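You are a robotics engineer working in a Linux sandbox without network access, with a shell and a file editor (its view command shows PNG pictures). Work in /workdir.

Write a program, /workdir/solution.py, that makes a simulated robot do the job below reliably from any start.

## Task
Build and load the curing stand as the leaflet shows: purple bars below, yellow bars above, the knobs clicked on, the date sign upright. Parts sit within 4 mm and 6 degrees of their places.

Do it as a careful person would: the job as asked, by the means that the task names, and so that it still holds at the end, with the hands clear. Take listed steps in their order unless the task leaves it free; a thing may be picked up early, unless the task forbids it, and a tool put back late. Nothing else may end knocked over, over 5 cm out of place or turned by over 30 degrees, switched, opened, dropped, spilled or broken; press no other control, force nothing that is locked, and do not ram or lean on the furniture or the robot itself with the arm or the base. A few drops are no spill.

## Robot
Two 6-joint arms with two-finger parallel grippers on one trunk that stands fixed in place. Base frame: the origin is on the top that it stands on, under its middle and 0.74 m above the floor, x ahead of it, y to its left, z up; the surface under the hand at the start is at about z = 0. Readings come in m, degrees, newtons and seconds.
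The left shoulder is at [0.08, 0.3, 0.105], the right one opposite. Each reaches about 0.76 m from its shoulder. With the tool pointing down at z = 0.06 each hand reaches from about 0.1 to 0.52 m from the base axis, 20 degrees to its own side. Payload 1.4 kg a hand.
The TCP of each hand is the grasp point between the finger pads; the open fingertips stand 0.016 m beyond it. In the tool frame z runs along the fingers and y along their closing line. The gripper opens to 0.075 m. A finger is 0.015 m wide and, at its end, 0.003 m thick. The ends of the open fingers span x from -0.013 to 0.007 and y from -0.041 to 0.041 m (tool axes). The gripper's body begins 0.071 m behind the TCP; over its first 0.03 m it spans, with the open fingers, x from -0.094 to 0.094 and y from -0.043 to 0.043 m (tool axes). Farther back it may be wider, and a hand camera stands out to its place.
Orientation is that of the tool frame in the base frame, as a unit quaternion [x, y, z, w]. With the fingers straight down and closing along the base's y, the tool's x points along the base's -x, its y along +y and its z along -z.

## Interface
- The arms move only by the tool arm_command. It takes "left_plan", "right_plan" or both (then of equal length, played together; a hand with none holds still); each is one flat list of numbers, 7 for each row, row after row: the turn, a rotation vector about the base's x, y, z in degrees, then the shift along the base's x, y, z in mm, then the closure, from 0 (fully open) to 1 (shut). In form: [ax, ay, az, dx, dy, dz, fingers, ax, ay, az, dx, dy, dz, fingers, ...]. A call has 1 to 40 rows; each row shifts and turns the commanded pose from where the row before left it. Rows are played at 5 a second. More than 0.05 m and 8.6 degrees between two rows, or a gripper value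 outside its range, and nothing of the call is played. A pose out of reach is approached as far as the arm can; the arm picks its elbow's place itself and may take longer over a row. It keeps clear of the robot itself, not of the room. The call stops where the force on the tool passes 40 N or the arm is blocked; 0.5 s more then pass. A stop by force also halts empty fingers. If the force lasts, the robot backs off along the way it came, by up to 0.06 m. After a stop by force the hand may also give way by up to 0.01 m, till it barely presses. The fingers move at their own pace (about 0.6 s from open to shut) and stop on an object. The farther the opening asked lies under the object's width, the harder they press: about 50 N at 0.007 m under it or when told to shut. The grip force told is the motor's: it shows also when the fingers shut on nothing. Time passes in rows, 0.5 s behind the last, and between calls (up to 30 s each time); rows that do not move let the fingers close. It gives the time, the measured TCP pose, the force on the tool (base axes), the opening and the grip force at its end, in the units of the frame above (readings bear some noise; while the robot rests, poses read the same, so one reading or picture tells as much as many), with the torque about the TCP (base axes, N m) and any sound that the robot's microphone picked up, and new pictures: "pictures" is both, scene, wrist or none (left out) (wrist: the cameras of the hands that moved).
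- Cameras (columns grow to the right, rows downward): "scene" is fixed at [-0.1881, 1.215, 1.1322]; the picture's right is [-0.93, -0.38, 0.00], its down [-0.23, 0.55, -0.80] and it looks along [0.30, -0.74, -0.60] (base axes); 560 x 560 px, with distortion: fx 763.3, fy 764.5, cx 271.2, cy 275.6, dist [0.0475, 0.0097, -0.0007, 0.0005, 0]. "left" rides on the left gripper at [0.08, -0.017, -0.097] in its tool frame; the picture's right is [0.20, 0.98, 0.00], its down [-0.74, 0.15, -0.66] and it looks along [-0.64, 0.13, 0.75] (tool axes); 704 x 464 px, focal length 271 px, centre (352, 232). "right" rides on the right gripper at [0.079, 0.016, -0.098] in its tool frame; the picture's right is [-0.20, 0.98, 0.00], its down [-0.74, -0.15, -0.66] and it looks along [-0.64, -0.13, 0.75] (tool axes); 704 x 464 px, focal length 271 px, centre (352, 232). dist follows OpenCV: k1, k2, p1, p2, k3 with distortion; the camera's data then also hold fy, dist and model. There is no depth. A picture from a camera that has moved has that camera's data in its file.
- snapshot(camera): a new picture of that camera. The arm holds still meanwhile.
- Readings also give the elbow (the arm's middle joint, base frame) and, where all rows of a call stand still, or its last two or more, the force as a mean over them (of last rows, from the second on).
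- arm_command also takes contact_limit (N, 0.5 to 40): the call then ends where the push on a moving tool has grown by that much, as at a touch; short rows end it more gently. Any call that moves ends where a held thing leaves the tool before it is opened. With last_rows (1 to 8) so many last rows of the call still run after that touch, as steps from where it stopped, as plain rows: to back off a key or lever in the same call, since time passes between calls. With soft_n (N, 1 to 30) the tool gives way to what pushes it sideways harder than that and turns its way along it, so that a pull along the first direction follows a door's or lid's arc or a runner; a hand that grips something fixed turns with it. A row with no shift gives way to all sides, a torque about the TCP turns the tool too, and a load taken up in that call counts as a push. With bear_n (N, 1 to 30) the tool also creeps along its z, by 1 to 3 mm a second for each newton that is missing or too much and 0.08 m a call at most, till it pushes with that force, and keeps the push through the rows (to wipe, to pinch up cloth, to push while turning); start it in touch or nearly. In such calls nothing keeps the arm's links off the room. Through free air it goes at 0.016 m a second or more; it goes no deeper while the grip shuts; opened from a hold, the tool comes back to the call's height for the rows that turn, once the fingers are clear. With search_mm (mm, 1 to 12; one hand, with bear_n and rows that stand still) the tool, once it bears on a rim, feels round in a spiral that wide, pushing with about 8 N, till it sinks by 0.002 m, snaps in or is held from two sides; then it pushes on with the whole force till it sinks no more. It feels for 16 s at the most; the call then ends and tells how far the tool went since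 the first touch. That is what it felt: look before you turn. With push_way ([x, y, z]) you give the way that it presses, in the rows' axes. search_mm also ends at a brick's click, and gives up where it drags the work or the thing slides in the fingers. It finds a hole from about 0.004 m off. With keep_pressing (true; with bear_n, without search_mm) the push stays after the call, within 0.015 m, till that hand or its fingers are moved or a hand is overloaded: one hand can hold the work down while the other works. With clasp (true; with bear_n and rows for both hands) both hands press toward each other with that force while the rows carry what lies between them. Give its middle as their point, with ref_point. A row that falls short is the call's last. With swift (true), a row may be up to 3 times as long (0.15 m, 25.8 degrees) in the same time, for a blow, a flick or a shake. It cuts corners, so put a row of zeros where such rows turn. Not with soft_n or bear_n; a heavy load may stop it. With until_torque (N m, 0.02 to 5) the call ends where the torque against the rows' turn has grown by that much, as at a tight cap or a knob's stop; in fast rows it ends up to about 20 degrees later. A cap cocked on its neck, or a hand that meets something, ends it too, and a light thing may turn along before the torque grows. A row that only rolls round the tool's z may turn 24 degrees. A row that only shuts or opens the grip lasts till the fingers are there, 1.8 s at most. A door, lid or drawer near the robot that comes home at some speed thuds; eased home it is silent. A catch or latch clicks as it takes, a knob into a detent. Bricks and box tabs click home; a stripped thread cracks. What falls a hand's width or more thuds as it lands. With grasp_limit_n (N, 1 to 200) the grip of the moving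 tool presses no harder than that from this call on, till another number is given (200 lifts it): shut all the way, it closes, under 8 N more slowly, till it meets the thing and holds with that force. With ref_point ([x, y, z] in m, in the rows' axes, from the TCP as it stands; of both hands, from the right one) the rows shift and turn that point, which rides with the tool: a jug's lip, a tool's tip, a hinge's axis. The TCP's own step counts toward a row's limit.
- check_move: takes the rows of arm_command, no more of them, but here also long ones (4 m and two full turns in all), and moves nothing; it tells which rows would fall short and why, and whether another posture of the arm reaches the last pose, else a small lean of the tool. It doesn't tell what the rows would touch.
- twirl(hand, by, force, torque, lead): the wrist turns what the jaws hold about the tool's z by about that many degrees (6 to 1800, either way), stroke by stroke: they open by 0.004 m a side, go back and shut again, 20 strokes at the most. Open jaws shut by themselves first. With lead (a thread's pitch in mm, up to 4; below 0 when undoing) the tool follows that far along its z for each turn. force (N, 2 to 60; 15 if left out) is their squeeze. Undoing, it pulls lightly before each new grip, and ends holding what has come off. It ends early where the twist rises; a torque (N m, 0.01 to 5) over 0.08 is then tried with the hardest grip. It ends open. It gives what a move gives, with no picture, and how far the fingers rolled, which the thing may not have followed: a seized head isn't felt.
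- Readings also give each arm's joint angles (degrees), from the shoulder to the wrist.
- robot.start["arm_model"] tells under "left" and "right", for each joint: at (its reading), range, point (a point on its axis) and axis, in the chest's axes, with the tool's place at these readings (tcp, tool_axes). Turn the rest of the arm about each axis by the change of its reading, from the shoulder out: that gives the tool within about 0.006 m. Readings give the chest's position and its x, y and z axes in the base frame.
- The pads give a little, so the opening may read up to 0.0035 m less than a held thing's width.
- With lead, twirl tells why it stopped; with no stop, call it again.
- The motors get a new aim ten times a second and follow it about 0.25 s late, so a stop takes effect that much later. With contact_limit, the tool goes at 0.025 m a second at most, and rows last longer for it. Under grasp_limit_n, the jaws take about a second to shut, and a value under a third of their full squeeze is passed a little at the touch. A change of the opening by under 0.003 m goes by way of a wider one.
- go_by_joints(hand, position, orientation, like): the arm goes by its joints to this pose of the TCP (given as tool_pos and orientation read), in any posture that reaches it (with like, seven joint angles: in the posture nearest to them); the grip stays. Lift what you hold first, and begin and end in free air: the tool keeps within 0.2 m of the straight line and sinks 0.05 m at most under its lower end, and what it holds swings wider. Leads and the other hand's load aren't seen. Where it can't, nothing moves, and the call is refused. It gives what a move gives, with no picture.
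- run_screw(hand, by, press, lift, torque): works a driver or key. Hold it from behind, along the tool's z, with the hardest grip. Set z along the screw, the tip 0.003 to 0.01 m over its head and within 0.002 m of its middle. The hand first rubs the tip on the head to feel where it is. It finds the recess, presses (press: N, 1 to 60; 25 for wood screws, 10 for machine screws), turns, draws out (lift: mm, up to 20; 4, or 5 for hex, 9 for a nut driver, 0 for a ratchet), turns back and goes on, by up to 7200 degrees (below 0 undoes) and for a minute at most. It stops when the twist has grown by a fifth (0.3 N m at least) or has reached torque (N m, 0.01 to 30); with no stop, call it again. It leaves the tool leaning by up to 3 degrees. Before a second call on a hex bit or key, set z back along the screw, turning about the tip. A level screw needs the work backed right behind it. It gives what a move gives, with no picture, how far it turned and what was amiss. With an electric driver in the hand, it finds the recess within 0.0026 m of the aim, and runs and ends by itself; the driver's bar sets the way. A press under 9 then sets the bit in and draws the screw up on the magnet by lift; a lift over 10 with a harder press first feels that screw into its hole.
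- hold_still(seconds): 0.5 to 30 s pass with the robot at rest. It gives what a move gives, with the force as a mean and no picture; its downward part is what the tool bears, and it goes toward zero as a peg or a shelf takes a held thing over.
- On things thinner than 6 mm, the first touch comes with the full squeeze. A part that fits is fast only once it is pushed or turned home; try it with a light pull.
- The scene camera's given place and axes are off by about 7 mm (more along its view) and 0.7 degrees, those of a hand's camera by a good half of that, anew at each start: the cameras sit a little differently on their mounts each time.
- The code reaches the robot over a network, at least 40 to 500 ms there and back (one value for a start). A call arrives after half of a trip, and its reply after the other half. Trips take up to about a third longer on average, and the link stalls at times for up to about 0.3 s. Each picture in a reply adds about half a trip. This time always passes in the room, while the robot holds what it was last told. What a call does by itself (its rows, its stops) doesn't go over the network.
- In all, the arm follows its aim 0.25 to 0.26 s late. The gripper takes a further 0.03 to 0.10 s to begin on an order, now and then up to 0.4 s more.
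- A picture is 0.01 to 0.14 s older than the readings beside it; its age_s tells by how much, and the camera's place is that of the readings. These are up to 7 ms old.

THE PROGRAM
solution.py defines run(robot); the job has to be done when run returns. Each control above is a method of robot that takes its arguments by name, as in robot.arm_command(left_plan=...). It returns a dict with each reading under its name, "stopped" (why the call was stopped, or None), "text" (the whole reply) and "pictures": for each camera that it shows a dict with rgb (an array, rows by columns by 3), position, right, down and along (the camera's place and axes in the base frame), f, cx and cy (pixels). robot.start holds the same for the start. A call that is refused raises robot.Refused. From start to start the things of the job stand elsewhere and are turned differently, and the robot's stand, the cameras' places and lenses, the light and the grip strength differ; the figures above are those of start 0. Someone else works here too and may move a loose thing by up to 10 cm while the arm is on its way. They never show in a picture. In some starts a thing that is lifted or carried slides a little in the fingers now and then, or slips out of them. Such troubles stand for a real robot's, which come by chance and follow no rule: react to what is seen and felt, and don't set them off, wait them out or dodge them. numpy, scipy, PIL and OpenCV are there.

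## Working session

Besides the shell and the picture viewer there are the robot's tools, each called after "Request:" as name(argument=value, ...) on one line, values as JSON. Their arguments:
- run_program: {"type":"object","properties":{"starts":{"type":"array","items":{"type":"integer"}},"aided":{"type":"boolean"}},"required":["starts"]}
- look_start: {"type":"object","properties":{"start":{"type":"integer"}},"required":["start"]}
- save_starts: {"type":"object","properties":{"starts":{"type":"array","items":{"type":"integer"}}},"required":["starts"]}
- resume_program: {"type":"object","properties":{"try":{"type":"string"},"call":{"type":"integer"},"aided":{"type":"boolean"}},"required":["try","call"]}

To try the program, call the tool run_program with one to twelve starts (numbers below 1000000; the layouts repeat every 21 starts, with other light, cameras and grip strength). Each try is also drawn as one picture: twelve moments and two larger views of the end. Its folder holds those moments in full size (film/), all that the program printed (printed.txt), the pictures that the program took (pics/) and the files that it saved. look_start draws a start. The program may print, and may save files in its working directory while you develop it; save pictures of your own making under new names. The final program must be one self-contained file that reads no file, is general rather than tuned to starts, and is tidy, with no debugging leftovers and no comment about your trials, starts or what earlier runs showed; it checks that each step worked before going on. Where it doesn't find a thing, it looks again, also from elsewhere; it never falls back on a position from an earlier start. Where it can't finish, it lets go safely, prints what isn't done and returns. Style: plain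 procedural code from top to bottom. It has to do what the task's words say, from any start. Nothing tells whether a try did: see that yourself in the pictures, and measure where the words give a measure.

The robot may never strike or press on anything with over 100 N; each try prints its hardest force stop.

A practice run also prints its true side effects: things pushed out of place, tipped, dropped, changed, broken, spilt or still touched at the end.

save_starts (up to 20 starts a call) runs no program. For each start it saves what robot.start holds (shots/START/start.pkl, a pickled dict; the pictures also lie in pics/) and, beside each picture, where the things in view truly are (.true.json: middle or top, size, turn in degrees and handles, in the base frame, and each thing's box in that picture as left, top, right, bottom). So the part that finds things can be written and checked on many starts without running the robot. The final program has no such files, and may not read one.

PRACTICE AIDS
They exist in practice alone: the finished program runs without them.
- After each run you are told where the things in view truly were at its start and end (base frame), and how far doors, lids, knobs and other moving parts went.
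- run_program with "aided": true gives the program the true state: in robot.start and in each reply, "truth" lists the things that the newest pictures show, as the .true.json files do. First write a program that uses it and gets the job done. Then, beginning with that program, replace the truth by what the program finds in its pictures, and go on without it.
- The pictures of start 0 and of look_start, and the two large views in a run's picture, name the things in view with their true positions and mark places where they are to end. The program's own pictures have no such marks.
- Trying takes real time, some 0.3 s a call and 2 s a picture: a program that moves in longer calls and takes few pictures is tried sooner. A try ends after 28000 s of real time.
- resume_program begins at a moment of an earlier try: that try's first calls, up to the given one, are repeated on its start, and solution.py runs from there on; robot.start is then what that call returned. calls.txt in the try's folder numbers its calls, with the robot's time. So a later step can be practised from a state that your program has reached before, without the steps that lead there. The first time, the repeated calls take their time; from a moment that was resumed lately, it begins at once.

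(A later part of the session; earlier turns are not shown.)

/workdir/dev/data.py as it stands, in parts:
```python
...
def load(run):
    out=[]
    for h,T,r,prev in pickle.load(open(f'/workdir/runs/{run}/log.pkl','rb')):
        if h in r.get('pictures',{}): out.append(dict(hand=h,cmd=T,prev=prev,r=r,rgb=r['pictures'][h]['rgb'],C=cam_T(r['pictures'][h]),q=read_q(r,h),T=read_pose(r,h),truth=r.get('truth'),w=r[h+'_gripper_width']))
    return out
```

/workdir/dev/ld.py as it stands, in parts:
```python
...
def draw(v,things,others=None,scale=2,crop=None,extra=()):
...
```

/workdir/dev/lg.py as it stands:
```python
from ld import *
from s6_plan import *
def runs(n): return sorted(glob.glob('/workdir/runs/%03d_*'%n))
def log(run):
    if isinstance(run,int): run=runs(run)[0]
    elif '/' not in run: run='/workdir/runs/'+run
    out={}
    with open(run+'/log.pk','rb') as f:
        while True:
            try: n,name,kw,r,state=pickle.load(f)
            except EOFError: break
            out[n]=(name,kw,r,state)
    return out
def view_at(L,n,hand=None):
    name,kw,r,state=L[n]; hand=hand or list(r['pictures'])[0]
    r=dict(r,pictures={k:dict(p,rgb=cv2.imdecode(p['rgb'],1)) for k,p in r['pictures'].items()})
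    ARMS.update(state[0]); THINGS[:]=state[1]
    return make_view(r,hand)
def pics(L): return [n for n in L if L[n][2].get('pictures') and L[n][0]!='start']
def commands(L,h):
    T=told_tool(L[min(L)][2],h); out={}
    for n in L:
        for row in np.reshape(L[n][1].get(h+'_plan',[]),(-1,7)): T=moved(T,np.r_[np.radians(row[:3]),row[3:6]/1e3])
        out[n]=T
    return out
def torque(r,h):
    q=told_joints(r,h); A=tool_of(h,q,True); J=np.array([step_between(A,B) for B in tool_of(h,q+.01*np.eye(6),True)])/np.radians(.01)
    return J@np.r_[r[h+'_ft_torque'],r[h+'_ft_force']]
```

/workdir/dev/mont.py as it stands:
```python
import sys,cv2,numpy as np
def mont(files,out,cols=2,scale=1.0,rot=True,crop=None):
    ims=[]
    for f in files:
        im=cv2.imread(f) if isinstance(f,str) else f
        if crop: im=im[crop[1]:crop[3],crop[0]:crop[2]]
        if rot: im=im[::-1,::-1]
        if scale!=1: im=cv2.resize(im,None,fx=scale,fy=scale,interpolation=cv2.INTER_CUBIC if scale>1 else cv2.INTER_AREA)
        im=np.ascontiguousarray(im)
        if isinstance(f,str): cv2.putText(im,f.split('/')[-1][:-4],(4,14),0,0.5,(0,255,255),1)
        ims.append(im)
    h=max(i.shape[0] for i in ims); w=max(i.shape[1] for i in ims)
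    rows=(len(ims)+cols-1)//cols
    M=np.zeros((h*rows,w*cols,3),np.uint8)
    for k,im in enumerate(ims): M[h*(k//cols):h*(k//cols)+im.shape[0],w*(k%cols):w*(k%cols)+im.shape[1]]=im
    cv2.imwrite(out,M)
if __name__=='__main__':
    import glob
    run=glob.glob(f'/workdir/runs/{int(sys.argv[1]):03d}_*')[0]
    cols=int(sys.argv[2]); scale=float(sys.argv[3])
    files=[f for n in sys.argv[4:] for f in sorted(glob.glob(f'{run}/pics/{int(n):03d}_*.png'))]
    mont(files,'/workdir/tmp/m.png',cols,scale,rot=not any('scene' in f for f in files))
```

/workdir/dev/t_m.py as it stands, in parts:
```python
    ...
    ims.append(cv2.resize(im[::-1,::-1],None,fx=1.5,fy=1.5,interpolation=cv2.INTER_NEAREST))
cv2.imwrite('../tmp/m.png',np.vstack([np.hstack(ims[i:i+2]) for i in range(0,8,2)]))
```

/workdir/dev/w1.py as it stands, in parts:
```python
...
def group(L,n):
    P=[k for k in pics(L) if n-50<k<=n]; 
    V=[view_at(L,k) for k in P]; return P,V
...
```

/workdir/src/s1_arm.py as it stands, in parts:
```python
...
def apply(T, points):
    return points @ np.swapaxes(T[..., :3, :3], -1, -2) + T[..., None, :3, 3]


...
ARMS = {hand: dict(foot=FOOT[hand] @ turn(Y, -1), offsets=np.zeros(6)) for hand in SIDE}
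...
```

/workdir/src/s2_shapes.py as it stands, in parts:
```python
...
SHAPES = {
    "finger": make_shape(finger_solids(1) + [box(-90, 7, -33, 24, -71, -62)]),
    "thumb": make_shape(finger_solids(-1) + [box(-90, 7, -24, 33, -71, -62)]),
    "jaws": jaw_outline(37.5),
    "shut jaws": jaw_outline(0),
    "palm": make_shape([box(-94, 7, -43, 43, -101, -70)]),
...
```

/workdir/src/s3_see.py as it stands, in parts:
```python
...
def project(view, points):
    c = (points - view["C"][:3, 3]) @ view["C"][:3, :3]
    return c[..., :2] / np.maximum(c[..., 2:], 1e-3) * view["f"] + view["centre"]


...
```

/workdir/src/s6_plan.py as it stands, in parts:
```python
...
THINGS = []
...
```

```bash
cd /workdir; sed -n 205,272p runs/016_start55/printed.txt | grep -v "follow" | cut -c1-230; echo; sed -n 712,720p runs/016_start55/printed.txt | cut -c1-200
```

```text
[335]   stand deck 0.96 726 [0.69 0.66 0.23] [0.01 0.01 0.14] doubt [0.05 0.14 0.09]
[335]   miss [  0.6    1.39 -16.69] [-0.38 -0.4   0.05]
[336]   settle 0 [ 0.84 -0.21  0.21] [ 0.05 -0.08  0.02] droop [ 0.05  0.12 -0.22 -0.26 -0.05  0.26] q [ 34.   2.  96.  58.  83. -16.]
[337]   ease 0.0 4.0 [-0.38 -0.24  1.4 ] [-0.39 -0.17 -0.24] F [-0.5  0.3 -0.4] 
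[338]   ease 3 1.0 [ 0.57 -1.44  5.12] [-0.46 -0.88  0.2 ] F [-0.4  0.8  4. ] 
[339]   ease 8 0.0 [ 1.38 -2.21  4.22] [-0.61 -0.83 -0.1 ] F [-0.2  0.1  9.4] 
[340]   ease 14 0.0 [ 1.98 -1.5   3.32] [-0.44 -1.04 -0.14] F [-0.9  0.6 14.8] 
[341]   ease 22 0.0 [-0.5  -0.2  -1.87] [ 0.21  0.18 -0.36] F [-1.1  1.2 20.4] 
[344]   load 0.73 18 (0.73) [-0.26  0.01 -0.71] [-0.02 -0.47  0.01] doubt [0.49 0.21 0.62] TRUE post [342.  89.  69.] yaw -9.0 tilt 0
[344]   stand deck 0.95 734 [-0.78 -0.22 -0.19] [ 0.05  0.   -0.23] doubt [0.04 0.13 0.1 ]
[344]   miss [ -1.72   2.17 -43.58] [2.07 2.34 0.2 ]
[347]   settle 1 [-0.37  0.39 -0.28] [ 0.06  0.15 -0.21] droop [-0.02  0.17 -0.37 -0.19 -0.1   0.3 ] q [ 35.   3.  95.  59.  83. -16.]
[348]   load 0.72 19 (0.72) [-0.15 -0.12 -0.2 ] [-0.03  0.48  0.01] doubt [0.5  0.19 0.6 ] TRUE post [342.  89.  69.] yaw -9.0 tilt 0
[348]   stand deck 0.95 727 [0.26 0.05 0.14] [-0.01  0.03 -0.05] doubt [0.05 0.14 0.09]
[348]   miss [ -0.2    0.49 -16.59] [-0.67 -0.55 -0.13]
[350]   ease 0.0 3.0 [0.5  0.51 1.19] [-0.19 -0.59  0.25] F [-1.1  1.3 -0.3] 
[351]   ease 3 1.0 [ 2.47 -1.74  4.93] [-0.69 -1.11  0.2 ] F [0.3 0.  3.2] 
[352]   ease 8 0.0 [ 2.77 -2.01  4.04] [-0.91 -1.19 -0.13] F [ 0.4 -0.5  8.5] 
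[353]   ease 14 0.0 [ 2.29 -2.    2.93] [-0.9  -0.92 -0.13] F [-1.   0.4 14.3] 
[354]   ease 22 0.0 [-1.5   2.36 -7.27] [ 1.11  0.83 -0.06] F [ 3.  -1.5 18.4] snap
  [355] heard: pop
[360]   load 0.90 18 (0.58) [-9.13 -1.58 -0.3 ] [-0.12 11.13  0.11] doubt [1.92 0.56 2.01] TRUE post [341.  89.  69.] yaw -10.0 tilt 0
[360]   stand deck 0.95 746 [ 0.97 -0.45 -0.21] [ 0.01 -0.01  0.21] doubt [0.06 0.15 0.11]
[360]   miss [ -0.67   3.86 -46.71] [-8.58 -6.51  0.79]
[362]   settle 0 [ 0.64 -0.39 -0.46] [-0.03  0.03  0.19] droop [-0.02  0.17 -0.37 -0.19 -0.1   0.3 ] q [ 32.  -9. 112.  43.  78. -17.]
[363]   load 0.57 16 (0.57) [-7.31 -0.41 -2.67] [-0.03 12.58  0.02] doubt [2.18 1.09 2.31] TRUE post [341.  89.  69.] yaw -10.0 tilt 0
[363]   stand deck 0.93 693 [ 0.49 -0.16  0.34] [-0.   -0.01  0.12] doubt [0.06 0.22 0.09]
[363]   miss [  1.72  -3.52 -18.02] [-1.12 -0.85  0.23]
[366]   settle 2 [ 0.23  0.34 -0.29] [-0.09 -0.08 -0.06] droop [-0.05  0.38 -0.41 -0.16 -0.14  0.27] q [ 32. -10. 113.  41.  79. -16.]
  [368] stopped: stopped in row 5 (left hand): the held thing left the tool; the commanded pose is now the measured one
Trouble: the left arm was stopped: stopped in row 5 (left hand): the held thing left the tool; the commanded pose is now the measured one
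[415]   seek knob T0.78 s0.63 n113 [345.  82. 124.] z0.80 | T0.78 s0.63 n112 [345.  82. 124.] z0.80 | T0.79 s0.60 n93 [345.  88. 121.] z1.00 | T0.00 s0.60 n136 [ 260. -155.  121.] z1.00
[415]   found knob [344.93  81.78 123.64] [0.03 0.59 0.8 ] TRUE post [342.  88.  69.] yaw -8.0 tilt 1
[415] knob right grip 16 place 0 14.3 [0.34 0.08 0.12]
[420]   target open 43 0.73 38 [-2.06  2.22 -0.01] [ 0.44 -0.12 -0.16] doubt [0.21 0.91 0.58] TRUE post [342.  88.  69.] yaw -8.0 tilt 1
[425]   settle 3 [-0.19  0.18 -0.03] [0.14 0.29 0.01] droop [ 0.27  0.7  -1.53  0.87  0.27  0.14] q [ 50.  29.  67.  56.  71. -35.]
[426]   shut 0.0211 [-0.1  -0.17  0.33]
[427]   ease 0.0 0.0 [-0.75 -1.17 -1.24] [-0.46  0.29 -0.27] F [-2.2 -2.2 -1.9] 
[430]   load 0.40 23 (0.40) [-0.11 -0.06 -1.71] [-0.01 10.48  0.18] doubt [0.49 0.16 0.59] TRUE post [260.  90.  69.] yaw -10.0 tilt 0
[430]   stand deck 0.60 201 [-1.53  0.39 -0.3 ] [-0.09  0.01  0.17] doubt [0.2  0.11 0.07]
[430]   miss [ -2.32   5.18 -49.37] [ 9.1  -3.38  0.55]
[434]   settle 2 [0.19 0.25 0.31] [ 0.08  0.02 -0.16] droop [ 0.04  0.32 -0.76  0.9  -0.1  -0.11] q [ 58.  -6. 142. -36.  79.  -4.]
[435]   load 0.62 16 (0.62) [-0.14  0.09 -0.19] [ 0.01  0.15 -0.03] doubt [0.55 0.18 0.66] TRUE post [260.  90.  69.] yaw -10.0 tilt 1
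[435]   stand deck 0.93 182 [1.11 0.17 0.53] [-0.04  0.12 -0.12] doubt [0.14 0.16 0.08]
[435]   miss [  1.21  -0.94 -15.82] [-9.56  3.96 -0.3 ]
[439]   settle 3 [-0.13 -0.42 -0.9 ] [-0.11  0.29  0.33] droop [-0.06  0.36 -0.94  0.88 -0.09 -0.03] q [ 59.  -7. 132. -14.  81.  -5.]
[440]   ease 0.0 2.0 [ 2.65  3.77 11.03] [ 1.75 -1.01  0.02] F [-0.1  0.1  0.8] 
[441]   load 0.43 16 (0.43) [-0.39 -0.1  -0.78] [ 0.05  5.49 -0.02] doubt [0.61 0.2  0.77] TRUE post [260.  90.  69.] yaw -10.0 tilt 0
[444]   load 0.33 24 (0.33) [ 0.24 -0.39 -0.6 ] [-0.01  1.07  0.04] doubt [0.53 0.26 0.64] TRUE post [260.  90.  69.] yaw -10.0 tilt 0
[444]   stand deck 0.79 145 [-0.87  0.07 -0.29] [-0.02 -0.01  0.05] doubt [0.21 0.17 0.07]
[444]   miss [ -3.57  -3.95 -38.33] [ 3.5  -1.14 -0.07]
[446]   settle 0 [-0.53 -0.09 -0.01] [-0.01  0.06 -0.07] droop [-0.06  0.36 -0.94  0.88 -0.09 -0.03] q [ 59.  -7. 137. -25.  80.  -4.]
[447]   load 0.38 18 (0.38) [-0.47  0.04 -0.15] [-0.   -0.02  0.02] doubt [0.64 0.2  0.74] TRUE post [260.  90.  69.] yaw -10.0 tilt 0
[447]   stand deck 0.91 143 [ 0.53 -0.55  0.19] [-0.08  0.01 -0.25] doubt [0.13 0.24 0.06]
[447]   miss [  0.45  -1.09 -16.99] [-5.26  1.97 -0.35]
[448]   settle 0 [-0.27 -0.08 -0.26] [ 0.06  0.07 -0.06] droop [-0.06  0.36 -0.94  0.88 -0.09 -0.03] q [ 59.  -7. 131. -14.  81.  -5.]
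[450]   ease 0.0 3.0 [-0.32  0.19  2.34] [0.56 0.04 0.04] F [-0.5 -0.2 -0.1] 
[451]   ease 3 1.0 [1.21 1.69 4.83] [ 0.65 -0.48  0.19] F [-0.2  0.1  4.3] 
[452]   ease 8 0.0 [-0.27  1.21  2.74] [ 0.51 -0.27  0.21] F [-0.3 -1.4  9.1] 
  [453] stopped: stopped in row 12 (right hand): the arm was blocked; the commanded pose is now the measured one
Trouble: the right arm was stopped: stopped in row 12 (right hand): the arm was blocked; the commanded pose is now the measured one
[457]   load 0.64 21 (0.64) [-1.7   0.07  0.47] [-0.02 12.9   0.26] doubt [0.68 0.2  0.72] TRUE post [342.  89.  69.] yaw -9.0 tilt 0
[457]   miss [  4.05   7.43 -30.49] [17.34 -0.82  0.82]
[462]   settle 3 [1.11 2.16 3.54] [ 0.65 -0.29  0.17] droop [-0.75 -0.46 -0.11 -1.58 -2.18  1.11] q [ 46.  19.  87.  37.  62. -33.]
[463]   load 0.32 17 (0.32) [-0.1   0.21 -0.31] [-0.03 -3.85  0.09] doubt [0.55 0.16 0.65] TRUE post [346.  92.  70.] yaw -10.0 tilt 5

[1390]   ease 22 0.0 [ -4.79   8.95 -21.31] [4.54 2.74 0.64] F [ 0.3 -1.  17.1] 
Trouble: the knob part does not go in
[1396]   load 0.57 23 (0.44) [4.94 0.15 4.93] [-0.    2.66  0.  ] doubt [0.67 0.32 0.83] TRUE post [ 257. -154.   69.] yaw -50.0 tilt 0
[1396]   miss [  2.61   0.86 -42.43] [ 0.13 -1.62 -0.14]
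Trouble: the left arm was stopped: a pose is out of reach
Not done: 1 x knob, 4 x yellow, 1 x sign
                                                                                                                                                                                                        
```

```bash
cd /workdir; sed -n 340,360p runs/016_start53/printed.txt | cut -c1-230; echo == 51;  sed -n 178,265p runs/016_start51/printed.txt | grep -v "follow\|settle\|ease" | cut -c1-230
```

```text
[563]   check 0.48 98 [-1.33 -0.66  1.13] [-0.55  0.08  0.27] doubt [0.2  0.03 0.09] TRUE bar [228. 352. 150.] yaw 174.0 tilt 0
[563] sign left grip 6 place None 14.6 [0.28 0.71 0.01]
[567]   target open 64 0.92 56 [-0.72 -0.48 -0.05] [-0.01  0.02  1.19] doubt [0.19 0.59 0.38] TRUE sign [280. 708.  31.] yaw -82.0 tilt 0
[571]   settle 2 [-0.19  0.84  0.3 ] [-0.1   0.09  0.04] droop [-0.25  0.09 -0.8   0.76 -0.26 -0.19] q [-59.  37.  70.  58. 103.  36.]
[572]   shut 0.003 [ 0.18 -0.54 -0.31]
[573]   ease 0.0 0.0 [-0.16 -0.91 -3.87] [-0.32 -0.02 -0.11] F [0.3 1.3 0.6] 
[576]   load 0.90 53 (0.90) [-1.25  0.32  0.92] [-0.24 -0.67 -0.04] doubt [0.29 0.1  0.93] TRUE sign [372. 211.  45.] yaw -121.0 tilt 1
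[576]   miss [ -1.77   1.08 -22.46] [-0.63 -0.47 -0.17]
[581]   settle 3 [-0.27 -0.67  0.11] [ 0.02  0.01 -0.08] droop [-0.32 -0.77 -0.34  0.84 -0.2  -0.23] q [ 18.  13. 107.  58. 108.  75.]
[582]   load 0.73 54 (0.73) [-1.2   0.18  0.76] [-0.09 -0.76 -0.03] doubt [0.41 0.11 0.93] TRUE sign [370. 212.  27.] yaw -121.0 tilt 1
[582]   miss [-0.35 -0.3  -4.93] [ 0.01  0.18 -0.02]
[583]   ease 0.0 0.0 [ 1.05 -0.29  1.72] [-0.16 -0.13  0.01] F [0.6 0.2 1.8] 
[584]   ease 3 0.0 [0.56 0.39 0.41] [ 0.1  -0.11 -0.06] F [ 0.7 -0.1  3.5] 
[587] sign left grip 24 place 0 13.5 [0.37 0.21 0.  ]
[589]   reach left hand would fall short: row 11 (row 11: the arm would meet the robot's body; short by 0.012 m and 2.0 degrees; another posture of the arm reaches the last pose)
[589] sign left grip 53 place 0 12.0 [0.37 0.21 0.  ]
[591]   reach left hand would fall short: row 11 (row 11: the arm would meet the robot's body; short by 0.004 m and 1.0 degrees; another posture of the arm reaches the last pose)
[591] sign left grip 84 place 0 11.2 [0.37 0.21 0.  ]
[593]   reach left hand would fall short: row 10, 11 (row 10: the arm would meet the robot's body; short by 0.012 m and 2.0 degrees; another posture of the arm reaches the last pose)
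Trouble: no hand can move a sign part
[636]   follow base 0.78 0.78 [-1.29  0.29  0.01]
== 51
[307]   check 0.88 25 [0.15 0.5  0.27] [ 0.11  0.12 -0.03] doubt [0.52 0.76 0.73] TRUE knob [282. -91. 132.] yaw 67.0 tilt 0
[307] knob right grip 7 place 0 14.8 [ 0.13 -0.01  0.  ]
[311]   target open 75 0.00 32 [-2.64  0.71 -0.01] [-0. -0.  0.] doubt [0.38 0.27 0.4 ] TRUE post [282. -91.  69.] yaw 14.0 tilt 0
Trouble: the knob part is not where it was
[355]   seek knob 0.93 s0.78 n268 [ 147. -104.    0.] z1.00 | 0.71 s0.77 n279 [146. -93.  11.] z-0.00 | T0.72 s0.72 n284 [ 143. -113.    8.] z0.01 | T0.72 s0.71 n286 [ 142. -114.    7.] z0.06
[355]   found knob [ 146.72 -104.42    0.  ] [0. 0. 1.] TRUE post [282. -91.  69.] yaw 14.0 tilt 0
[355] knob right grip 7 place 0 15.7 [ 0.15 -0.1   0.  ]
[360]   target open 75 0.94 32 [-0.55  0.   -0.08] [ 0.01  0.01 -0.47] doubt [0.12 0.12 0.38] TRUE post [282. -91.  69.] yaw 14.0 tilt 0
[364]   shut 0.0211 [-0.07 -0.37 -0.91]
  [367] heard: thud
  [367] stopped: stopped in row 19 (right hand): the held thing left the tool; the commanded pose is now the measured one
Trouble: the right arm was stopped: stopped in row 19 (right hand): the held thing left the tool; the commanded pose is now the measured one
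[412]   seek knob 0.96 s0.70 n237 [192. 163.  12.] z0.00 | T0.87 s0.68 n218 [192. 151.   3.] z0.93 | T0.80 s0.67 n235 [196. 146.  11.] z0.08 | T0.79 s0.68 n228 [195. 146.  10.] z0.15
[412]   found knob [191.65 163.4   11.5 ] [ 0.16 -0.99  0.  ] TRUE post [282. -91.  69.] yaw 14.0 tilt 0
[412] knob left grip 16 place 2 16.3 [0.19 0.16 0.01]
[417]   target open 75 0.92 38 [-0.89  0.77  0.05] [-0.02 -0.    0.34] doubt [0.19 0.13 0.38] TRUE post [282. -91.  69.] yaw 14.0 tilt 0
[421]   shut 0.0211 [ 0.25  0.12 -0.36]
[426]   load 0.40 24 (0.40) [-0.16  0.32 -0.41] [-0.02 -1.32  0.06] doubt [0.34 0.18 0.47] TRUE post [ 288. -334.   69.] yaw -87.0 tilt 0
[426]   stand deck 0.29 209 [-0.24 -0.1  -2.53] [ 0.19 -0.02 -0.07] doubt [0.31 0.17 0.08]
Trouble: the stand is not where it was
[430]   load 0.91 23 (0.91) [-1.41  0.37  0.58] [ 0.15  2.3  -0.48] doubt [0.42 0.19 0.58] TRUE post [282. -91.  69.] yaw 14.0 tilt 0
[430]   miss [  0.55   3.37 -43.77] [-2.81 -0.4  -0.34]
[436]   load 0.92 22 (0.92) [-1.09  0.34  0.14] [ 0.07  2.35 -0.27] doubt [0.41 0.18 0.56] TRUE post [282. -91.  69.] yaw 14.0 tilt 0
[436]   miss [ 0.26 -0.17 -6.23] [-0.15 -0.11  0.19]
[486] knob left grip 12 place 1 17.0 [ 0.18  0.24 -0.  ]
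[490]   target open 53 0.88 34 [ 0.78  1.14 -0.18] [0.01 0.02 0.13] doubt [0.25 0.33 0.33] TRUE post [282. -91.  69.] yaw 14.0 tilt 0
[494]   shut 0.0215 [0.71 0.02 0.26]
[498]   load 0.74 23 (0.74) [-2.05  1.13  4.11] [-0.05  4.53  0.06] doubt [0.99 0.32 1.1 ] TRUE knob [282. -91. 132.] yaw 67.0 tilt 0
[498]   stand deck 0.93 714 [-0.24 -0.75 -2.09] [ 0.07  0.04 -0.19] doubt [0.07 0.16 0.12]
[498]   miss [ -5.03   0.19 -46.74] [-3.51 -2.99 -0.77]
[504]   load 0.80 22 (0.80) [-1.83  0.95  3.91] [ 0.02  5.69 -0.01] doubt [1.02 0.31 1.15] TRUE knob [282. -91. 132.] yaw 67.0 tilt 0
[504]   stand deck 0.90 691 [ 1.61  0.61 -0.18] [ 0.09 -0.    0.14] doubt [0.06 0.17 0.09]
[504]   miss [  1.24   0.27 -17.53] [-0.67 -0.79  0.02]
[514]   stand deck 0.93 687 [ 0.24  0.01 -0.36] [0.   0.03 0.26] doubt [0.06 0.16 0.11]
[514]   check 0.80 36 [0.51 0.11 1.03] [ 0.11 -0.81 -0.04] doubt [0.48 0.4  0.38] TRUE post [364. -88.  69.] yaw -46.0 tilt 0
[514] knob right grip 8 place 0 14.3 [0.11 0.13 0.  ]
[520]   target open 75 0.94 32 [-0.65  1.1  -0.13] [-0.   -0.01  0.37] doubt [0.15 0.16 0.38] TRUE post [282. -90.  69.] yaw 14.0 tilt 0
[524]   shut 0.0211 [0.03 0.13 0.02]
[530]   load 0.72 13 (0.72) [-0.75 -0.45  0.32] [-0.02 -2.04 -0.01] doubt [0.53 0.19 0.84] TRUE post [ 371. -332.   69.] yaw -88.0 tilt 0
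[530]   stand deck 0.90 227 [-2.14  0.2   1.32] [-0.01  0.01 -0.47] doubt [0.14 0.1  0.24]
[530]   miss [ -3.71  -0.85 -45.81] [-1.81 -0.05 -0.3 ]
[534]   load 0.71 13 (0.71) [-0.61 -0.29  0.22] [-0.05 -1.53 -0.01] doubt [0.51 0.2  0.84] TRUE post [ 371. -332.   69.] yaw -88.0 tilt 0
[534]   stand deck 0.87 192 [0.34 0.29 0.61] [-0.    0.    0.11] doubt [0.14 0.09 0.22]
[534]   miss [  0.83   0.2  -15.81] [ 0.58 -0.04  0.16]
[541]   stand deck 0.89 274 [-0.15  0.18 -0.19] [ 0.02 -0.01  0.14] doubt [0.12 0.09 0.2 ]
[541]   check 0.78 26 [0.83 1.07 0.34] [ 0.11 -0.76 -0.12] doubt [0.19 0.41 0.98] TRUE post [ 370. -332.   69.] yaw -87.0 tilt 0
[541] knob left grip 16 place 2 13.8 [0.19 0.16 0.01]
[548]   target open 75 0.90 38 [-1.13  0.29 -0.01] [0.01 0.   0.28] doubt [0.16 0.12 0.38] TRUE post [282. -91.  69.] yaw 14.0 tilt 0
[552]   shut 0.0211 [ 0.07 -0.33 -0.2 ]
[557]   load 0.29 23 (0.29) [-0.03  0.12  0.16] [ 0.    4.73 -0.02] doubt [0.44 0.2  0.57] TRUE post [ 289. -334.   69.] yaw -87.0 tilt 0
[557]   stand deck 0.28 204 [ 1.19 -0.93 -1.57] [0.19 0.03 0.03] doubt [0.25 0.17 0.07]
Trouble: the stand is not where it was
[561]   load 0.92 23 (0.80) [-0.05  0.56 -0.8 ] [ 0.03 11.81  0.03] doubt [0.36 0.15 0.51] TRUE post [282. -91.  69.] yaw 14.0 tilt 0
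[561]   miss [ -1.07   3.53 -46.57] [-10.63  -1.71  -0.13]
[566]   load 0.92 23 (0.85) [ 0.22  0.36 -1.19] [-0.01 12.04 -0.04] doubt [0.37 0.16 0.5 ] TRUE post [282. -91.  69.] yaw 14.0 tilt 0
```

```bash
cd /workdir; cat > dev/kn.py <<'E'
import re,glob,sys
for f in sorted(glob.glob('/workdir/runs/01[56]_*/printed.txt')):
    cur=None; out=[]
    for l in open(f):
        m=re.match(r'\[(\d+)\] (\w+) (left|right) grip (\d+) place (\w+)',l)
        if m: cur=m.group(2); 
        if m and cur=='knob': out.append('\n   [%s] %s g%s p%s:'%(m.group(1),m.group(3)[0],m.group(4),m.group(5))); first=True
        if cur=='knob':
            m=re.match(r'\[\d+\]   ease ([\d.]+) ([\d.]+) \[(.*?)\].*\] ?(.*)',l)
            if m and (float(m.group(1)) or float(m.group(2))):
                v=[float(x) for x in m.group(3).split()]; out.append('%s%.1f%s'%('| ' if float(m.group(2))>1.5 else 'F%s:'%m.group(1),v[2],'!' if 'snap' in m.group(4) else ''))
            if 'pop' in l: out.append('POP')
    print(f.split('/')[-2],' '.join(out)[:900])
E
python dev/kn.py
```

```text
015_start43 
   [463] l g4 p1: | -1.2 F3:-1.0! 
   [492] r g4 p3: 
   [494] l g0 p3: | 1.1 F3:-0.5! 
   [520] r g4 p0: POP POP | 0.7 F3:-0.4! 
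   [548] l g7 p2: | -3.9! F3:-0.9
015_start44 
   [280] l g4 p2: | 0.0 F3:0.2! 
   [303] l g5 p0: | 0.1 F3:0.0! 
   [328] l g4 p1: | 0.8 F3:-0.3! 
   [355] l g0 p3: | -0.2 F3:-1.2!
015_start45 
   [297] l g4 p2: 
   [299] l g4 p2: 
   [301] l g4 p1: | 0.1 F3:0.2! 
   [326] l g5 p2: | -2.4 F3:-0.5! 
   [351] l g6 p0: | -1.2 F3:-0.0! 
   [377] r g6 p3: 
   [378] r g7 p3: 
   [379] r g7 p3: 
   [380] r g7 p3: 
   [382] r g7 p3: 
   [384] l g6 p3: | 0.4 F3:-0.9!
015_start51 
   [339] r g4 p3: | -0.2 F3:-1.4! 
   [366] l g5 p1: 
   [368] r g0 p0: | 0.9 F3:-0.1! 
   [395] l g6 p1: | -1.7 F3:-1.1! 
   [422] r g5 p2: 
   [423] r g5 p2: 
   [424] r g6 p2: 
   [425] r g6 p2: 
   [426] r g5 p2: 
   [427] r g6 p2: 
   [428] r g6 p2: 
   [429] r g6 p2: 
   [430] r g5 p2: 
   [431] r g7 p2: 
   [432] r g7 p2: 
   [433] r g7 p2: 
   [434] r g7 p2: 
   [435] r g7 p2: 
   [436] r g7 p2: 
   [437] l g2 pNone: F3:-1.1 
   [462] r g4 p2: 
   [463] r g5 p2: 
   [464] r g4 p2: 
   [465] r g5 p2: 
   [466] r g4 p2: 
   [467] r g4 p2: 
   [468] r g4 p2: 
   [469] r g4 p2: 
   [470] r g4 p2: 
   [471] r g5 p2: 
   [472] r g3 p2: 
   [473] r g3 p2: 
   [474] r g6 p2: 
   [475] r g3 p2: 
   [476] r g5 p2: 
   [477] r g3 p2: 
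   [478] r g5 p2: 
   [479] r g3 p2: 
   [480] r g5 p2: 
   [481] r g3 p2: 
   [482] r g1 p2: 
   [483] r g3 p2: 
   [484] r g5 p2: 
   [485] r g0 p2: 
   [4
015_start53 
015_start55 
   [396] l g4 p2: | -0.9 F3:-0.1! 
   [419] l g4 p0: | 0.5 F3:-0.5 F8:-1.6! 
   [447] r g4 p3: 
   [448] r g4 p3: 
   [500] r g5 p1: | 0.6 F3:-0.3! 
   [523] r g5 p3: | -0.2 F3:-0.4!
015_start60 
   [331] l g4 p2: 
   [333] l g4 p2: 
   [335] l g4 p1: | 0.7 F3:-1.1! 
   [360] l g4 p2: | 1.0 F3:-0.3! 
   [386] r g6 p0: 
   [388] l g4 p0: | -0.7 F3:0.0 F8:-1.5! 
   [415] l g6 p3: | 1.1 F3:-0.6!
016_start43 
   [283] l g11 p1: | -2.0 F3:-1.5! 
   [309] r g11 p3: | -0.6 F3:-0.7! 
   [336] r g13 p0: | 0.3 F3:-0.1! 
   [363] r g6 p2: | 1.2 F3:-0.5!
016_start47 
   [313] l g11 p1: | 1.4 F3:-0.2! 
   [339] r g11 p3: | 1.9 F3:-3.0 F8:-4.0 F14:-5.2! 
   [369] r g6 p0: | 0.9 F3:-1.0! 
   [400] r g7 p2: | -1.4 F3:-0.8!
016_start48 
   [468] l g11 p3: | -0.2 F3:-0.8! 
   [492] l g12 p1: | 3.4 F3:-2.1 F8:-3.0 F14:-5.0! POP F22:-9.6! 
   [523] r g6 p0: | -0.2 F3:-0.9! 
   [549] r g12 p2: | 0.0 F3:-0.9!
016_start49 
   [381] l g11 p1: | -1.4 F3:0.5 F8:-0.7! 
   [412] r g11 p3: | -1.0 F3:-0.4! 
   [441] l g13 p2: | 0.2 F3:-0.3! 
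   [468] r g5 p0: 
   [531] l g18 pNone: 
   [621] l g16 pNone: 
   [626] r g4 p0: 
   [683] l g16 pNone: 
   [741] l g1 pNone: 
   [795] l g17 pNone: 
   [850] l g0 pNone: F3:-0.0 
   [877] r g3 p0: | 1.3 F3:3.9 F8:1.9 F14:0.5 F22:-2.5 | -1.3 F3:1.8 F8:-0.1 F14:-1.8 F22:-4.7 | -0.1 F3:3.0 F8:1.3 F14:-0.6 F22:-3.0 | -0.5 F3:1.5 F8:-0.5 F14:-2.4 F22:-5.2 | 0.9 F3:3.0 F8:1.1 F14:-0.5 F22:-3.3 | 0.8 F3:2.1 F8:0.2 F14:-1.8 F22:-3.9 F3:0.8
016_start50 
   [283] l g11 p2: | 0.7 F3:-0.5! 
   [309] l g11 p1: | 1.0 F3:-0.0! 
   [335] l g12 p0: | 0.5 F3:-1.9! 
   [367] l g12 p3: | -0.6 F3:0.2!
016_start51 
   [282] r g11 p3: | 1.0 F3:-1.2! 
   [307] r g7 p0: 
   [355] r g7 p0: 
   [412] l g16 p2: F3:-1.2 
   [486] l g12 p1: | 3.9 F3:-1.6 F8:-2.9 F14:-5.7! 
   [514] r g8 p0: | -0.3 F3:0.6! 
   [541] l g16 p2: F3:-1.8 
   [614] l g16 p2: | -3.2! F3:-1.4
016_start53 
   [312] l g11 p3: | -0.0 F3:3.5 F8:2.5 F14:0.3 F22:-1.0 | 1.1 F3:4.9 F8:3.8 F14:1.4 F22:-7.2 | 1.6 F3:5.0 F8:3.0 F14:-4.8! 
   [363] l g12 p1: | -0.1 F3:-0.1! 
   [386] l g12 p0: | -0.2 F3:-0.2! 
   [410] l g13 p2: | 0.9 F3:0.4!
016_start54 
   [281] l g12 p3: | -1.8 F3:-0.5! 
   [309] l g12 p1: | 3.4 F3:-2.0 F8:-4.0! POP F14:-7.4! 
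   [341] r g12 p2: | 1.2 F3:-0.7! 
   [371] r g12 p0: | 0.2 F3:-0.0!
016_start55 
   [294] l g11 p2: | 1.1 F3:4.8 F8:3.8 F14:2.8 F22:-6.4 | 1.5 F3:5.0 F8:3.9 F14:2.9 F22:-1.8 | 1.4 F3:5.1 F8:4.2 F14:3.3 F22:-1.9 | 1.2 F3:4.9 F8:4.0 F14:2.9 F22:-7.3! POP 
   [415] r g16 p0: | 11.0 | 2.3 F3:4.8 F8:2.7 F3:1.2 
   [517] l g11 p2: | 0.3 F3:2.0 F8:1.5 F14:0.8 F22:-0.7 | -0.1 F3:2.2 F8:1.8 F14:0.8 F22:-0.5 | 0.2 F3:2.3 F8:1.6 F14:1.0 F22:-0.3 | -0.4 F3:2.1 F8:1.4 F14:0.9 F22:-0.4 | -0.2 F3:2.1 F8:1.7 F14:0.8 F22:-0.8 | -1.2 F3:1.9 F8:0.9 F14:0.3 F22:-1.1 F3:-6.0 
   [673] l g12 p0: | 0.2 F3:-0.1! 
   [694] l g13 p1: | -0.6 F3:-0.7! 
   [721] r g12 p3: | 0.6 F3:-1.4! 
   [837] l g12 p2: 
   [934] l g11 p2: | -0.3 F3:1.1 F8:0.4 F14:-0.4 F22:-5.8 | 0.1 F3:-0.0 F8:-0.6 F14:-1.5 F22:-4.9 | -0.0 F3:-0.3 F8:-1.1 F14:-2.3 F22:-6.4 | 0.7 F3:-0.6 F8:-1.4 F14:-2.4 F22:-6.5 | 0.0 F3:0.3 F8:-0.2 F14:-1.2 F22:-5.3 | 0.2 F3:-1.5 F8:-2.4 F14:-3.4 F22:-8.1 F3:-10.2 
   [1095] l g12 p2: 
   
```

```bash
cd /workdir; sed -n 176,200p runs/016_start55/printed.txt | cut -c1-200; cd dev; cat > kv.py <<'E'
from lg import *
# kv.py RUN calls... : crops round the TCP with the held thing and the stand drawn
L=log(sys.argv[1]); ims=[]
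for n in map(int,sys.argv[2:]):
    v=view_at(L,n); h=v['hand']; load=ARMS[h].get('load')
    uv=project(v,(v['tool']@[0,0,.012,1])[None,:3])[0]
    ts=[dict(load,T=v['tool']@load['grip'])] if load else []
    c=np.r_[np.maximum(uv-[65,55],0),uv+[65,55]]
    ims.append(cv2.putText(cv2.resize(draw(v,ts,scale=4,crop=c),(520,440)).copy(),str(n),(5,25),0,.8,(0,0,255),2) )
from mont import mont
cv2.imwrite('../tmp/m.png',np.vstack([np.hstack((ims+[ims[0]*0]*3)[i:i+3]) for i in range(0,len(ims),3)]))
E
python - <<'E'
from lg import *
L=log('016_start55'); print([n for n in pics(L) if 290<n<370])
E
```

```text
[308]   load 0.75 20 (0.65) [-4.11  1.16  6.21] [ 0.05  6.4  -0.  ] doubt [0.67 0.23 0.78] TRUE post [341.  89.  69.] yaw -9.0 tilt 0
[308]   stand deck 0.94 749 [ 1.14 -1.59  0.01] [ 0.01  0.03 -0.09] doubt [0.04 0.13 0.11]
[308]   miss [ -2.95  -0.64 -41.96] [-5.01 -3.66 -0.18]
[311]   settle 1 [ 0.37 -0.23  0.63] [-0.22  0.06 -0.11] droop [ 0.18 -0.01 -0.01 -0.19  0.04  0.28] q [ 35.   2.  96.  58.  83. -16.]
[312]   load 0.73 20 (0.73) [-0.02  0.05  0.03] [-0.01 -0.18  0.01] doubt [0.47 0.19 0.57] TRUE post [341.  89.  69.] yaw -9.0 tilt 0
[312]   stand deck 0.95 724 [0.07 0.15 0.79] [-0.04  0.03 -0.01] doubt [0.04 0.15 0.09]
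[312]   miss [  0.37  -0.1  -15.71] [0.09 0.22 0.03]
[313]   ease 0.0 2.0 [ 0.69 -1.35  1.14] [-0.09 -0.49 -0.04] F [ 1.8 -1.   2.1] 
[314]   ease 3 1.0 [ 1.85 -1.5   4.81] [-0.62 -1.25  0.06] F [-0.3  0.   4. ] 
[315]   ease 8 0.0 [ 2.67 -1.49  3.79] [-0.4  -1.11 -0.03] F [0.6 0.1 8.4] 
[316]   ease 14 0.0 [ 2.6  -0.37  2.78] [-0.26 -0.96 -0.3 ] F [ 0.8  0.4 13.6] 
[317]   ease 22 0.0 [-1.33  2.02 -6.36] [ 0.84  0.61 -0.03] F [-0.5 -0.5  6.3] 
[320]   load 0.72 18 (0.72) [-0.38  0.03 -0.3 ] [-0.01 -0.03  0.  ] doubt [0.52 0.22 0.63] TRUE post [341.  90.  69.] yaw -8.0 tilt 0
[320]   stand deck 0.94 743 [ 1.38  1.2  -0.51] [0.05 0.02 0.11] doubt [0.05 0.14 0.11]
[320]   miss [  1.68   0.12 -42.05] [-0.21  0.4   0.06]
[323]   settle 1 [-0.08 -0.52  0.34] [-0.15 -0.03 -0.01] droop [ 0.05  0.12 -0.22 -0.26 -0.05  0.26] q [ 35.   2.  95.  58.  83. -16.]
[324]   load 0.68 19 (0.68) [-0.36  0.15  0.05] [-0.    0.49  0.  ] doubt [0.51 0.22 0.6 ] TRUE post [341.  90.  69.] yaw -8.0 tilt 0
[324]   stand deck 0.95 725 [-0.16  0.29  0.27] [-0.    0.04 -0.04] doubt [0.05 0.14 0.09]
[324]   miss [ -0.29  -0.24 -16.1 ] [-0.47 -0.34  0.13]
[325]   ease 0.0 3.0 [-0.63  0.39  1.46] [ 0.1  -0.22  0.23] F [-2.   0.8 -0.7] 
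[326]   ease 3 1.0 [ 1.53 -1.31  5.04] [-0.76 -0.87 -0.16] F [0.1 0.2 5. ] 
[327]   ease 8 0.0 [ 2.93 -1.7   3.93] [-0.6  -1.1  -0.25] F [-0.6  0.4 10. ] 
[328]   ease 14 0.0 [ 1.95 -2.21  2.9 ] [-0.52 -0.86 -0.12] F [-0.7  0.2 14.1] 
[329]   ease 22 0.0 [ 1.43 -1.31 -1.77] [ 0.18 -0.31 -0.27] F [-0.2  0.5 19.7] 
[332]   load 0.72 18 (0.72) [-0.31  0.05 -0.52] [-0.01 -0.32  0.01] doubt [0.5  0.21 0.59] TRUE post [341.  89.  69.] yaw -8.0 tilt 0
[294, 300, 308, 312, 320, 324, 332, 335, 344, 348, 360, 363]
```

```bash
cd /workdir/dev; sed -n 168,176p ../runs/016_start55/printed.txt | cut -c1-200; python - <<'E'
from lg import *
L=log('016_start55'); print([n for n in pics(L) if 670<n<725])
E
python kv.py 016_start55 308 312 320 348 360 363 683 687 707
```

```text
[290]   ease 3 1.0 [-0.76 -0.94 -0.33] [-0.41 -0.07  0.04] F [0.6 0.  0.1] 
[294]   stand deck 0.89 534 [-0.24 -1.02 -0.44] [0.   0.03 0.09] doubt [0.06 0.1  0.09]
[294]   check 0.89 535 [-0.06 -0.19  0.12] [-0.04  0.15 -0.  ] doubt [0.06 0.1  0.1 ] TRUE deck [298. -34. 117.] yaw -91.0 tilt 0
[294] knob left grip 11 place 2 15.0 [0.33 0.23 0.  ]
[300]   target open 75 0.94 34 [ 1.92 -0.97 -0.13] [-0.   -0.    0.02] doubt [0.28 0.1  0.32] TRUE sign [400. 185.  31.] yaw -83.0 tilt 0
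[303]   settle 1 [ 0.96  0.02 -0.22] [-0.14 -0.07  0.28] droop [ 0.17  0.02 -0.08 -0.01  0.02  0.2 ] q [ 15.  -1. 131.  32.  89.  -6.]
[304]   shut 0.0218 [-0.96 -0.02  0.22]
[305]   ease 0.0 0.0 [-1.99  1.02 -1.29] [ 0.03  0.34 -0.07] F [ 1.2 -0.2 -0.9] 
[308]   load 0.75 20 (0.65) [-4.11  1.16  6.21] [ 0.05  6.4  -0.  ] doubt [0.67 0.23 0.78] TRUE post [341.  89.  69.] yaw -9.0 tilt 0
[671, 677, 684, 687, 694, 698, 706, 712, 721]Traceback (most recent call last):
  File "/workdir/dev/kv.py", line 5, in <module>
    v=view_at(L,n); h=v['hand']; load=ARMS[h].get('load')
  File "/workdir/dev/lg.py", line 15, in view_at
    name,kw,r,state=L[n]; hand=hand or list(r['pictures'])[0]
                                       ~~~~~~~~~~~~~~~~~~~^^^
IndexError: list index out of range
```

```bash
cd /workdir/dev; python kv.py 016_start55 300 308 312 320 360 363 684 687 706
```

```text
(no output)
```

View /workdir/tmp/m.png

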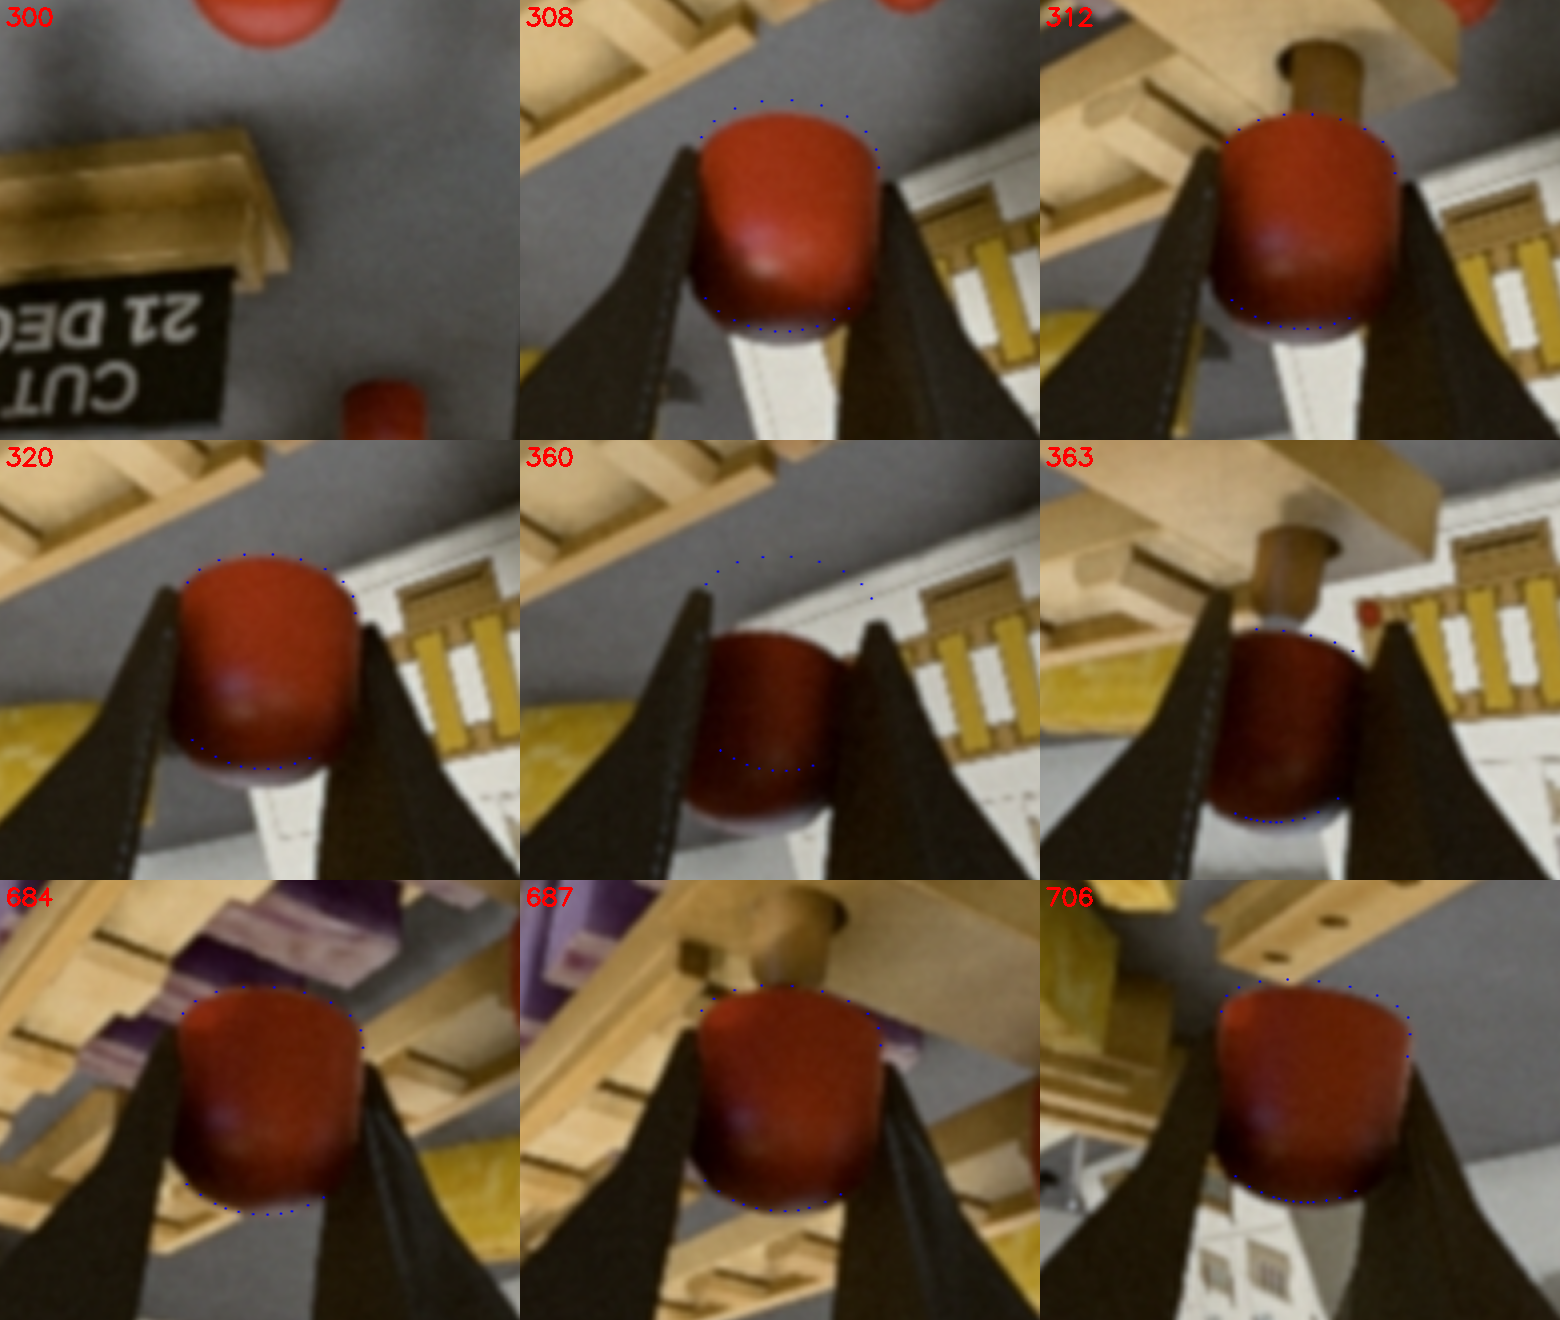

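```bash
cd /workdir; cat > dev/sl.py <<'E'
import re,glob,sys
import numpy as np
for f in sorted(glob.glob('/workdir/runs/%s_*/printed.txt'%sys.argv[1])):
    cur=None
    for l in open(f):
        m=re.match(r'\[(\d+)\] (\w+) (left|right) grip (\d+) place (\w+)',l)
        if m: cur=m.group(2); g=m.group(3)[0]+m.group(4); k=0
        m=re.match(r'\[(\d+)\]   load ([\d.]+) (\d+) (\(.*?\))? ?\[(.*?)\] \[(.*?)\].*?(TRUE.*)?$',l)
        if m:
            k+=1; v=np.array(m.group(5).split(),float); r=np.array(m.group(6).split(),float)
            if k<=2 and (np.linalg.norm(v)>3.3 or abs(r[1])>4 or float(m.group(2))<.55): print(f.split('/')[-2][9:],m.group(1),cur,g,'#%d'%k,m.group(2),m.group(3),m.group(4),v,'%.1f°'%r[1])
E
python dev/sl.py 016
```

```text
43 408 yellow r5 #1 0.77 101 (0.77) [ 4.   -0.01  4.18] 0.1°
47 132 purple l5 #1 0.73 97 (0.73) [0.51 0.26 5.97] -1.2°
47 303 deck r8 #2 0.94 397 (0.94) [-1.33  0.51  5.45] -0.7°
47 354 knob r11 #1 0.65 21 (0.55) [-4.23 -0.77  6.65] 6.2°
47 360 knob r11 #2 0.49 21 (0.49) [ 0.11  0.03 -0.54] -0.4°
47 477 yellow r5 #2 0.77 100 (0.77) [4.41 0.57 3.15] -1.4°
48 504 knob l12 #1 0.74 24 (0.65) [-3.71  0.63  6.4 ] 4.1°
49 369 deck r5 #1 0.90 484 (0.90) [ 0.33 -0.1   3.53] 0.0°
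49 868 knob l0 #2 0.83 16 (0.76) [-3.43 -0.01  1.97] 1.8°
49 891 knob r3 #1 0.57 14 (0.47) [-3.29 -0.26 -1.2 ] -10.0°
49 897 knob r3 #2 0.56 14 (0.44) [-3.74 -0.39 -0.89] -11.4°
50 357 knob l12 #2 0.76 19 (0.69) [-2.7   0.5   2.52] -0.5°
50 382 knob l12 #1 0.58 20 (0.51) [-2.69  0.55  2.44] -0.4°
50 387 knob l12 #2 0.52 22 (0.52) [-1.26  0.17  0.46] 1.8°
51 193 post r11 #1 0.92 107 (0.83) [0.2  0.53 3.53] 3.0°
51 426 knob l16 #1 0.40 24 (0.40) [-0.16  0.32 -0.41] -1.3°
51 498 knob l12 #1 0.74 23 (0.74) [-2.05  1.13  4.11] 4.5°
51 504 knob l12 #2 0.80 22 (0.80) [-1.83  0.95  3.91] 5.7°
51 557 knob l16 #1 0.29 23 (0.29) [-0.03  0.12  0.16] 4.7°
51 561 knob l16 #2 0.92 23 (0.80) [-0.05  0.56 -0.8 ] 11.8°
51 627 knob l16 #1 0.59 27 (0.50) [-0.29 -0.11 -0.88] -5.8°
51 633 knob l16 #2 0.51 24 (0.51) [-0.55  0.16 -0.78] -1.8°
53 149 post l11 #1 0.86 106 (0.77) [-0.62  0.47  3.68] 2.0°
53 323 knob l11 #1 0.68 22 (0.52) [-4.4   1.14  8.97] 6.7°
53 326 knob l11 #2 0.53 23 (0.46) [-0.73  0.13  1.77] 1.1°
54 320 knob l12 #1 0.84 23 (0.84) [-2.94  0.93  4.27] 3.3°
54 326 knob l12 #2 0.85 23 (0.79) [-1.95  0.57  3.32] 5.3°
54 521 sign r4 #2 0.87 31 (0.80) [-0.77 -0.7   4.76] 0.5°
55 107 purple l5 #1 0.72 97 (0.72) [ 0.84 -0.28  4.02] -1.1°
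55 113 purple l5 #2 0.77 100 (0.77) [ 1.48 -0.03  5.64] -0.0°
55 308 knob l11 #1 0.75 20 (0.65) [-4.11  1.16  6.21] 6.4°
55 430 knob r16 #1 0.40 23 (0.40) [-0.11 -0.06 -1.71] 10.5°
55 532 knob l11 #1 0.47 18 (0.47) [-0.93  0.11 -1.33] 0.5°
55 537 knob l11 #2 0.50 18 (0.50) [-0.9   0.38 -1.18] 0.1°
55 736 knob r12 #1 0.57 22 (0.37) [-4.   -0.96  5.65] 2.7°
55 742 knob r12 #2 0.44 22 (0.30) [-2.54 -0.11  4.07] 4.2°
55 948 knob l11 #1 0.66 24 (0.30) [-5.77 -0.91  7.92] 10.8°
55 953 knob l11 #2 0.52 19 (0.52) [ 0.32  1.92 -2.64] -0.3°
55 1154 knob r18 #1 0.71 22 (0.71) [-1.15  0.08 -6.29] 4.7°
55 1158 knob r18 #2 0.73 22 (0.73) [-1.39  0.21 -5.98] 6.9°
55 1311 knob l4 #1 0.78 14 (0.78) [-0.45  0.45 -3.32] -5.0°
```

```bash
cd /workdir/dev; cat > kt.py <<'E'
from lg import *
# kt.py RUN kind calls... : crops round the loose (or held) thing of that kind nearest the TCP
L=log(sys.argv[1]); ims=[]
for n in map(int,sys.argv[3:]):
    v=view_at(L,n); h=v['hand']; load=ARMS[h].get('load')
    t=dict(load,T=v['tool']@load['grip']) if load else min([t for t in THINGS if t['kind']==sys.argv[2] and 'place' not in t],key=lambda t:np.linalg.norm(t['T'][:3,3]-v['tool'][:3,3]))
    c=np.vstack(SHAPES[t['kind']]['solids']).mean(0)
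    uv=project(v,apply(t['T'],c[None]))[0]; s=1 if sys.argv[2]=='knob' else 2
    c=np.r_[np.maximum(uv-[52*s,44*s],0),uv+[52*s,44*s]]
    ims.append(cv2.putText(cv2.resize(draw(v,[t],scale=4,crop=c),(416,352)).copy(),str(n),(5,25),0,.8,(0,0,255),2) )
cv2.imwrite('../tmp/m.png',np.vstack([np.hstack((ims+[ims[0]*0]*3)[i:i+3]) for i in range(0,len(ims),3)]))
E
python kt.py 016_start49 knob 536 626 633 688 745 854 864 883 897
```

```text
(no output)
```

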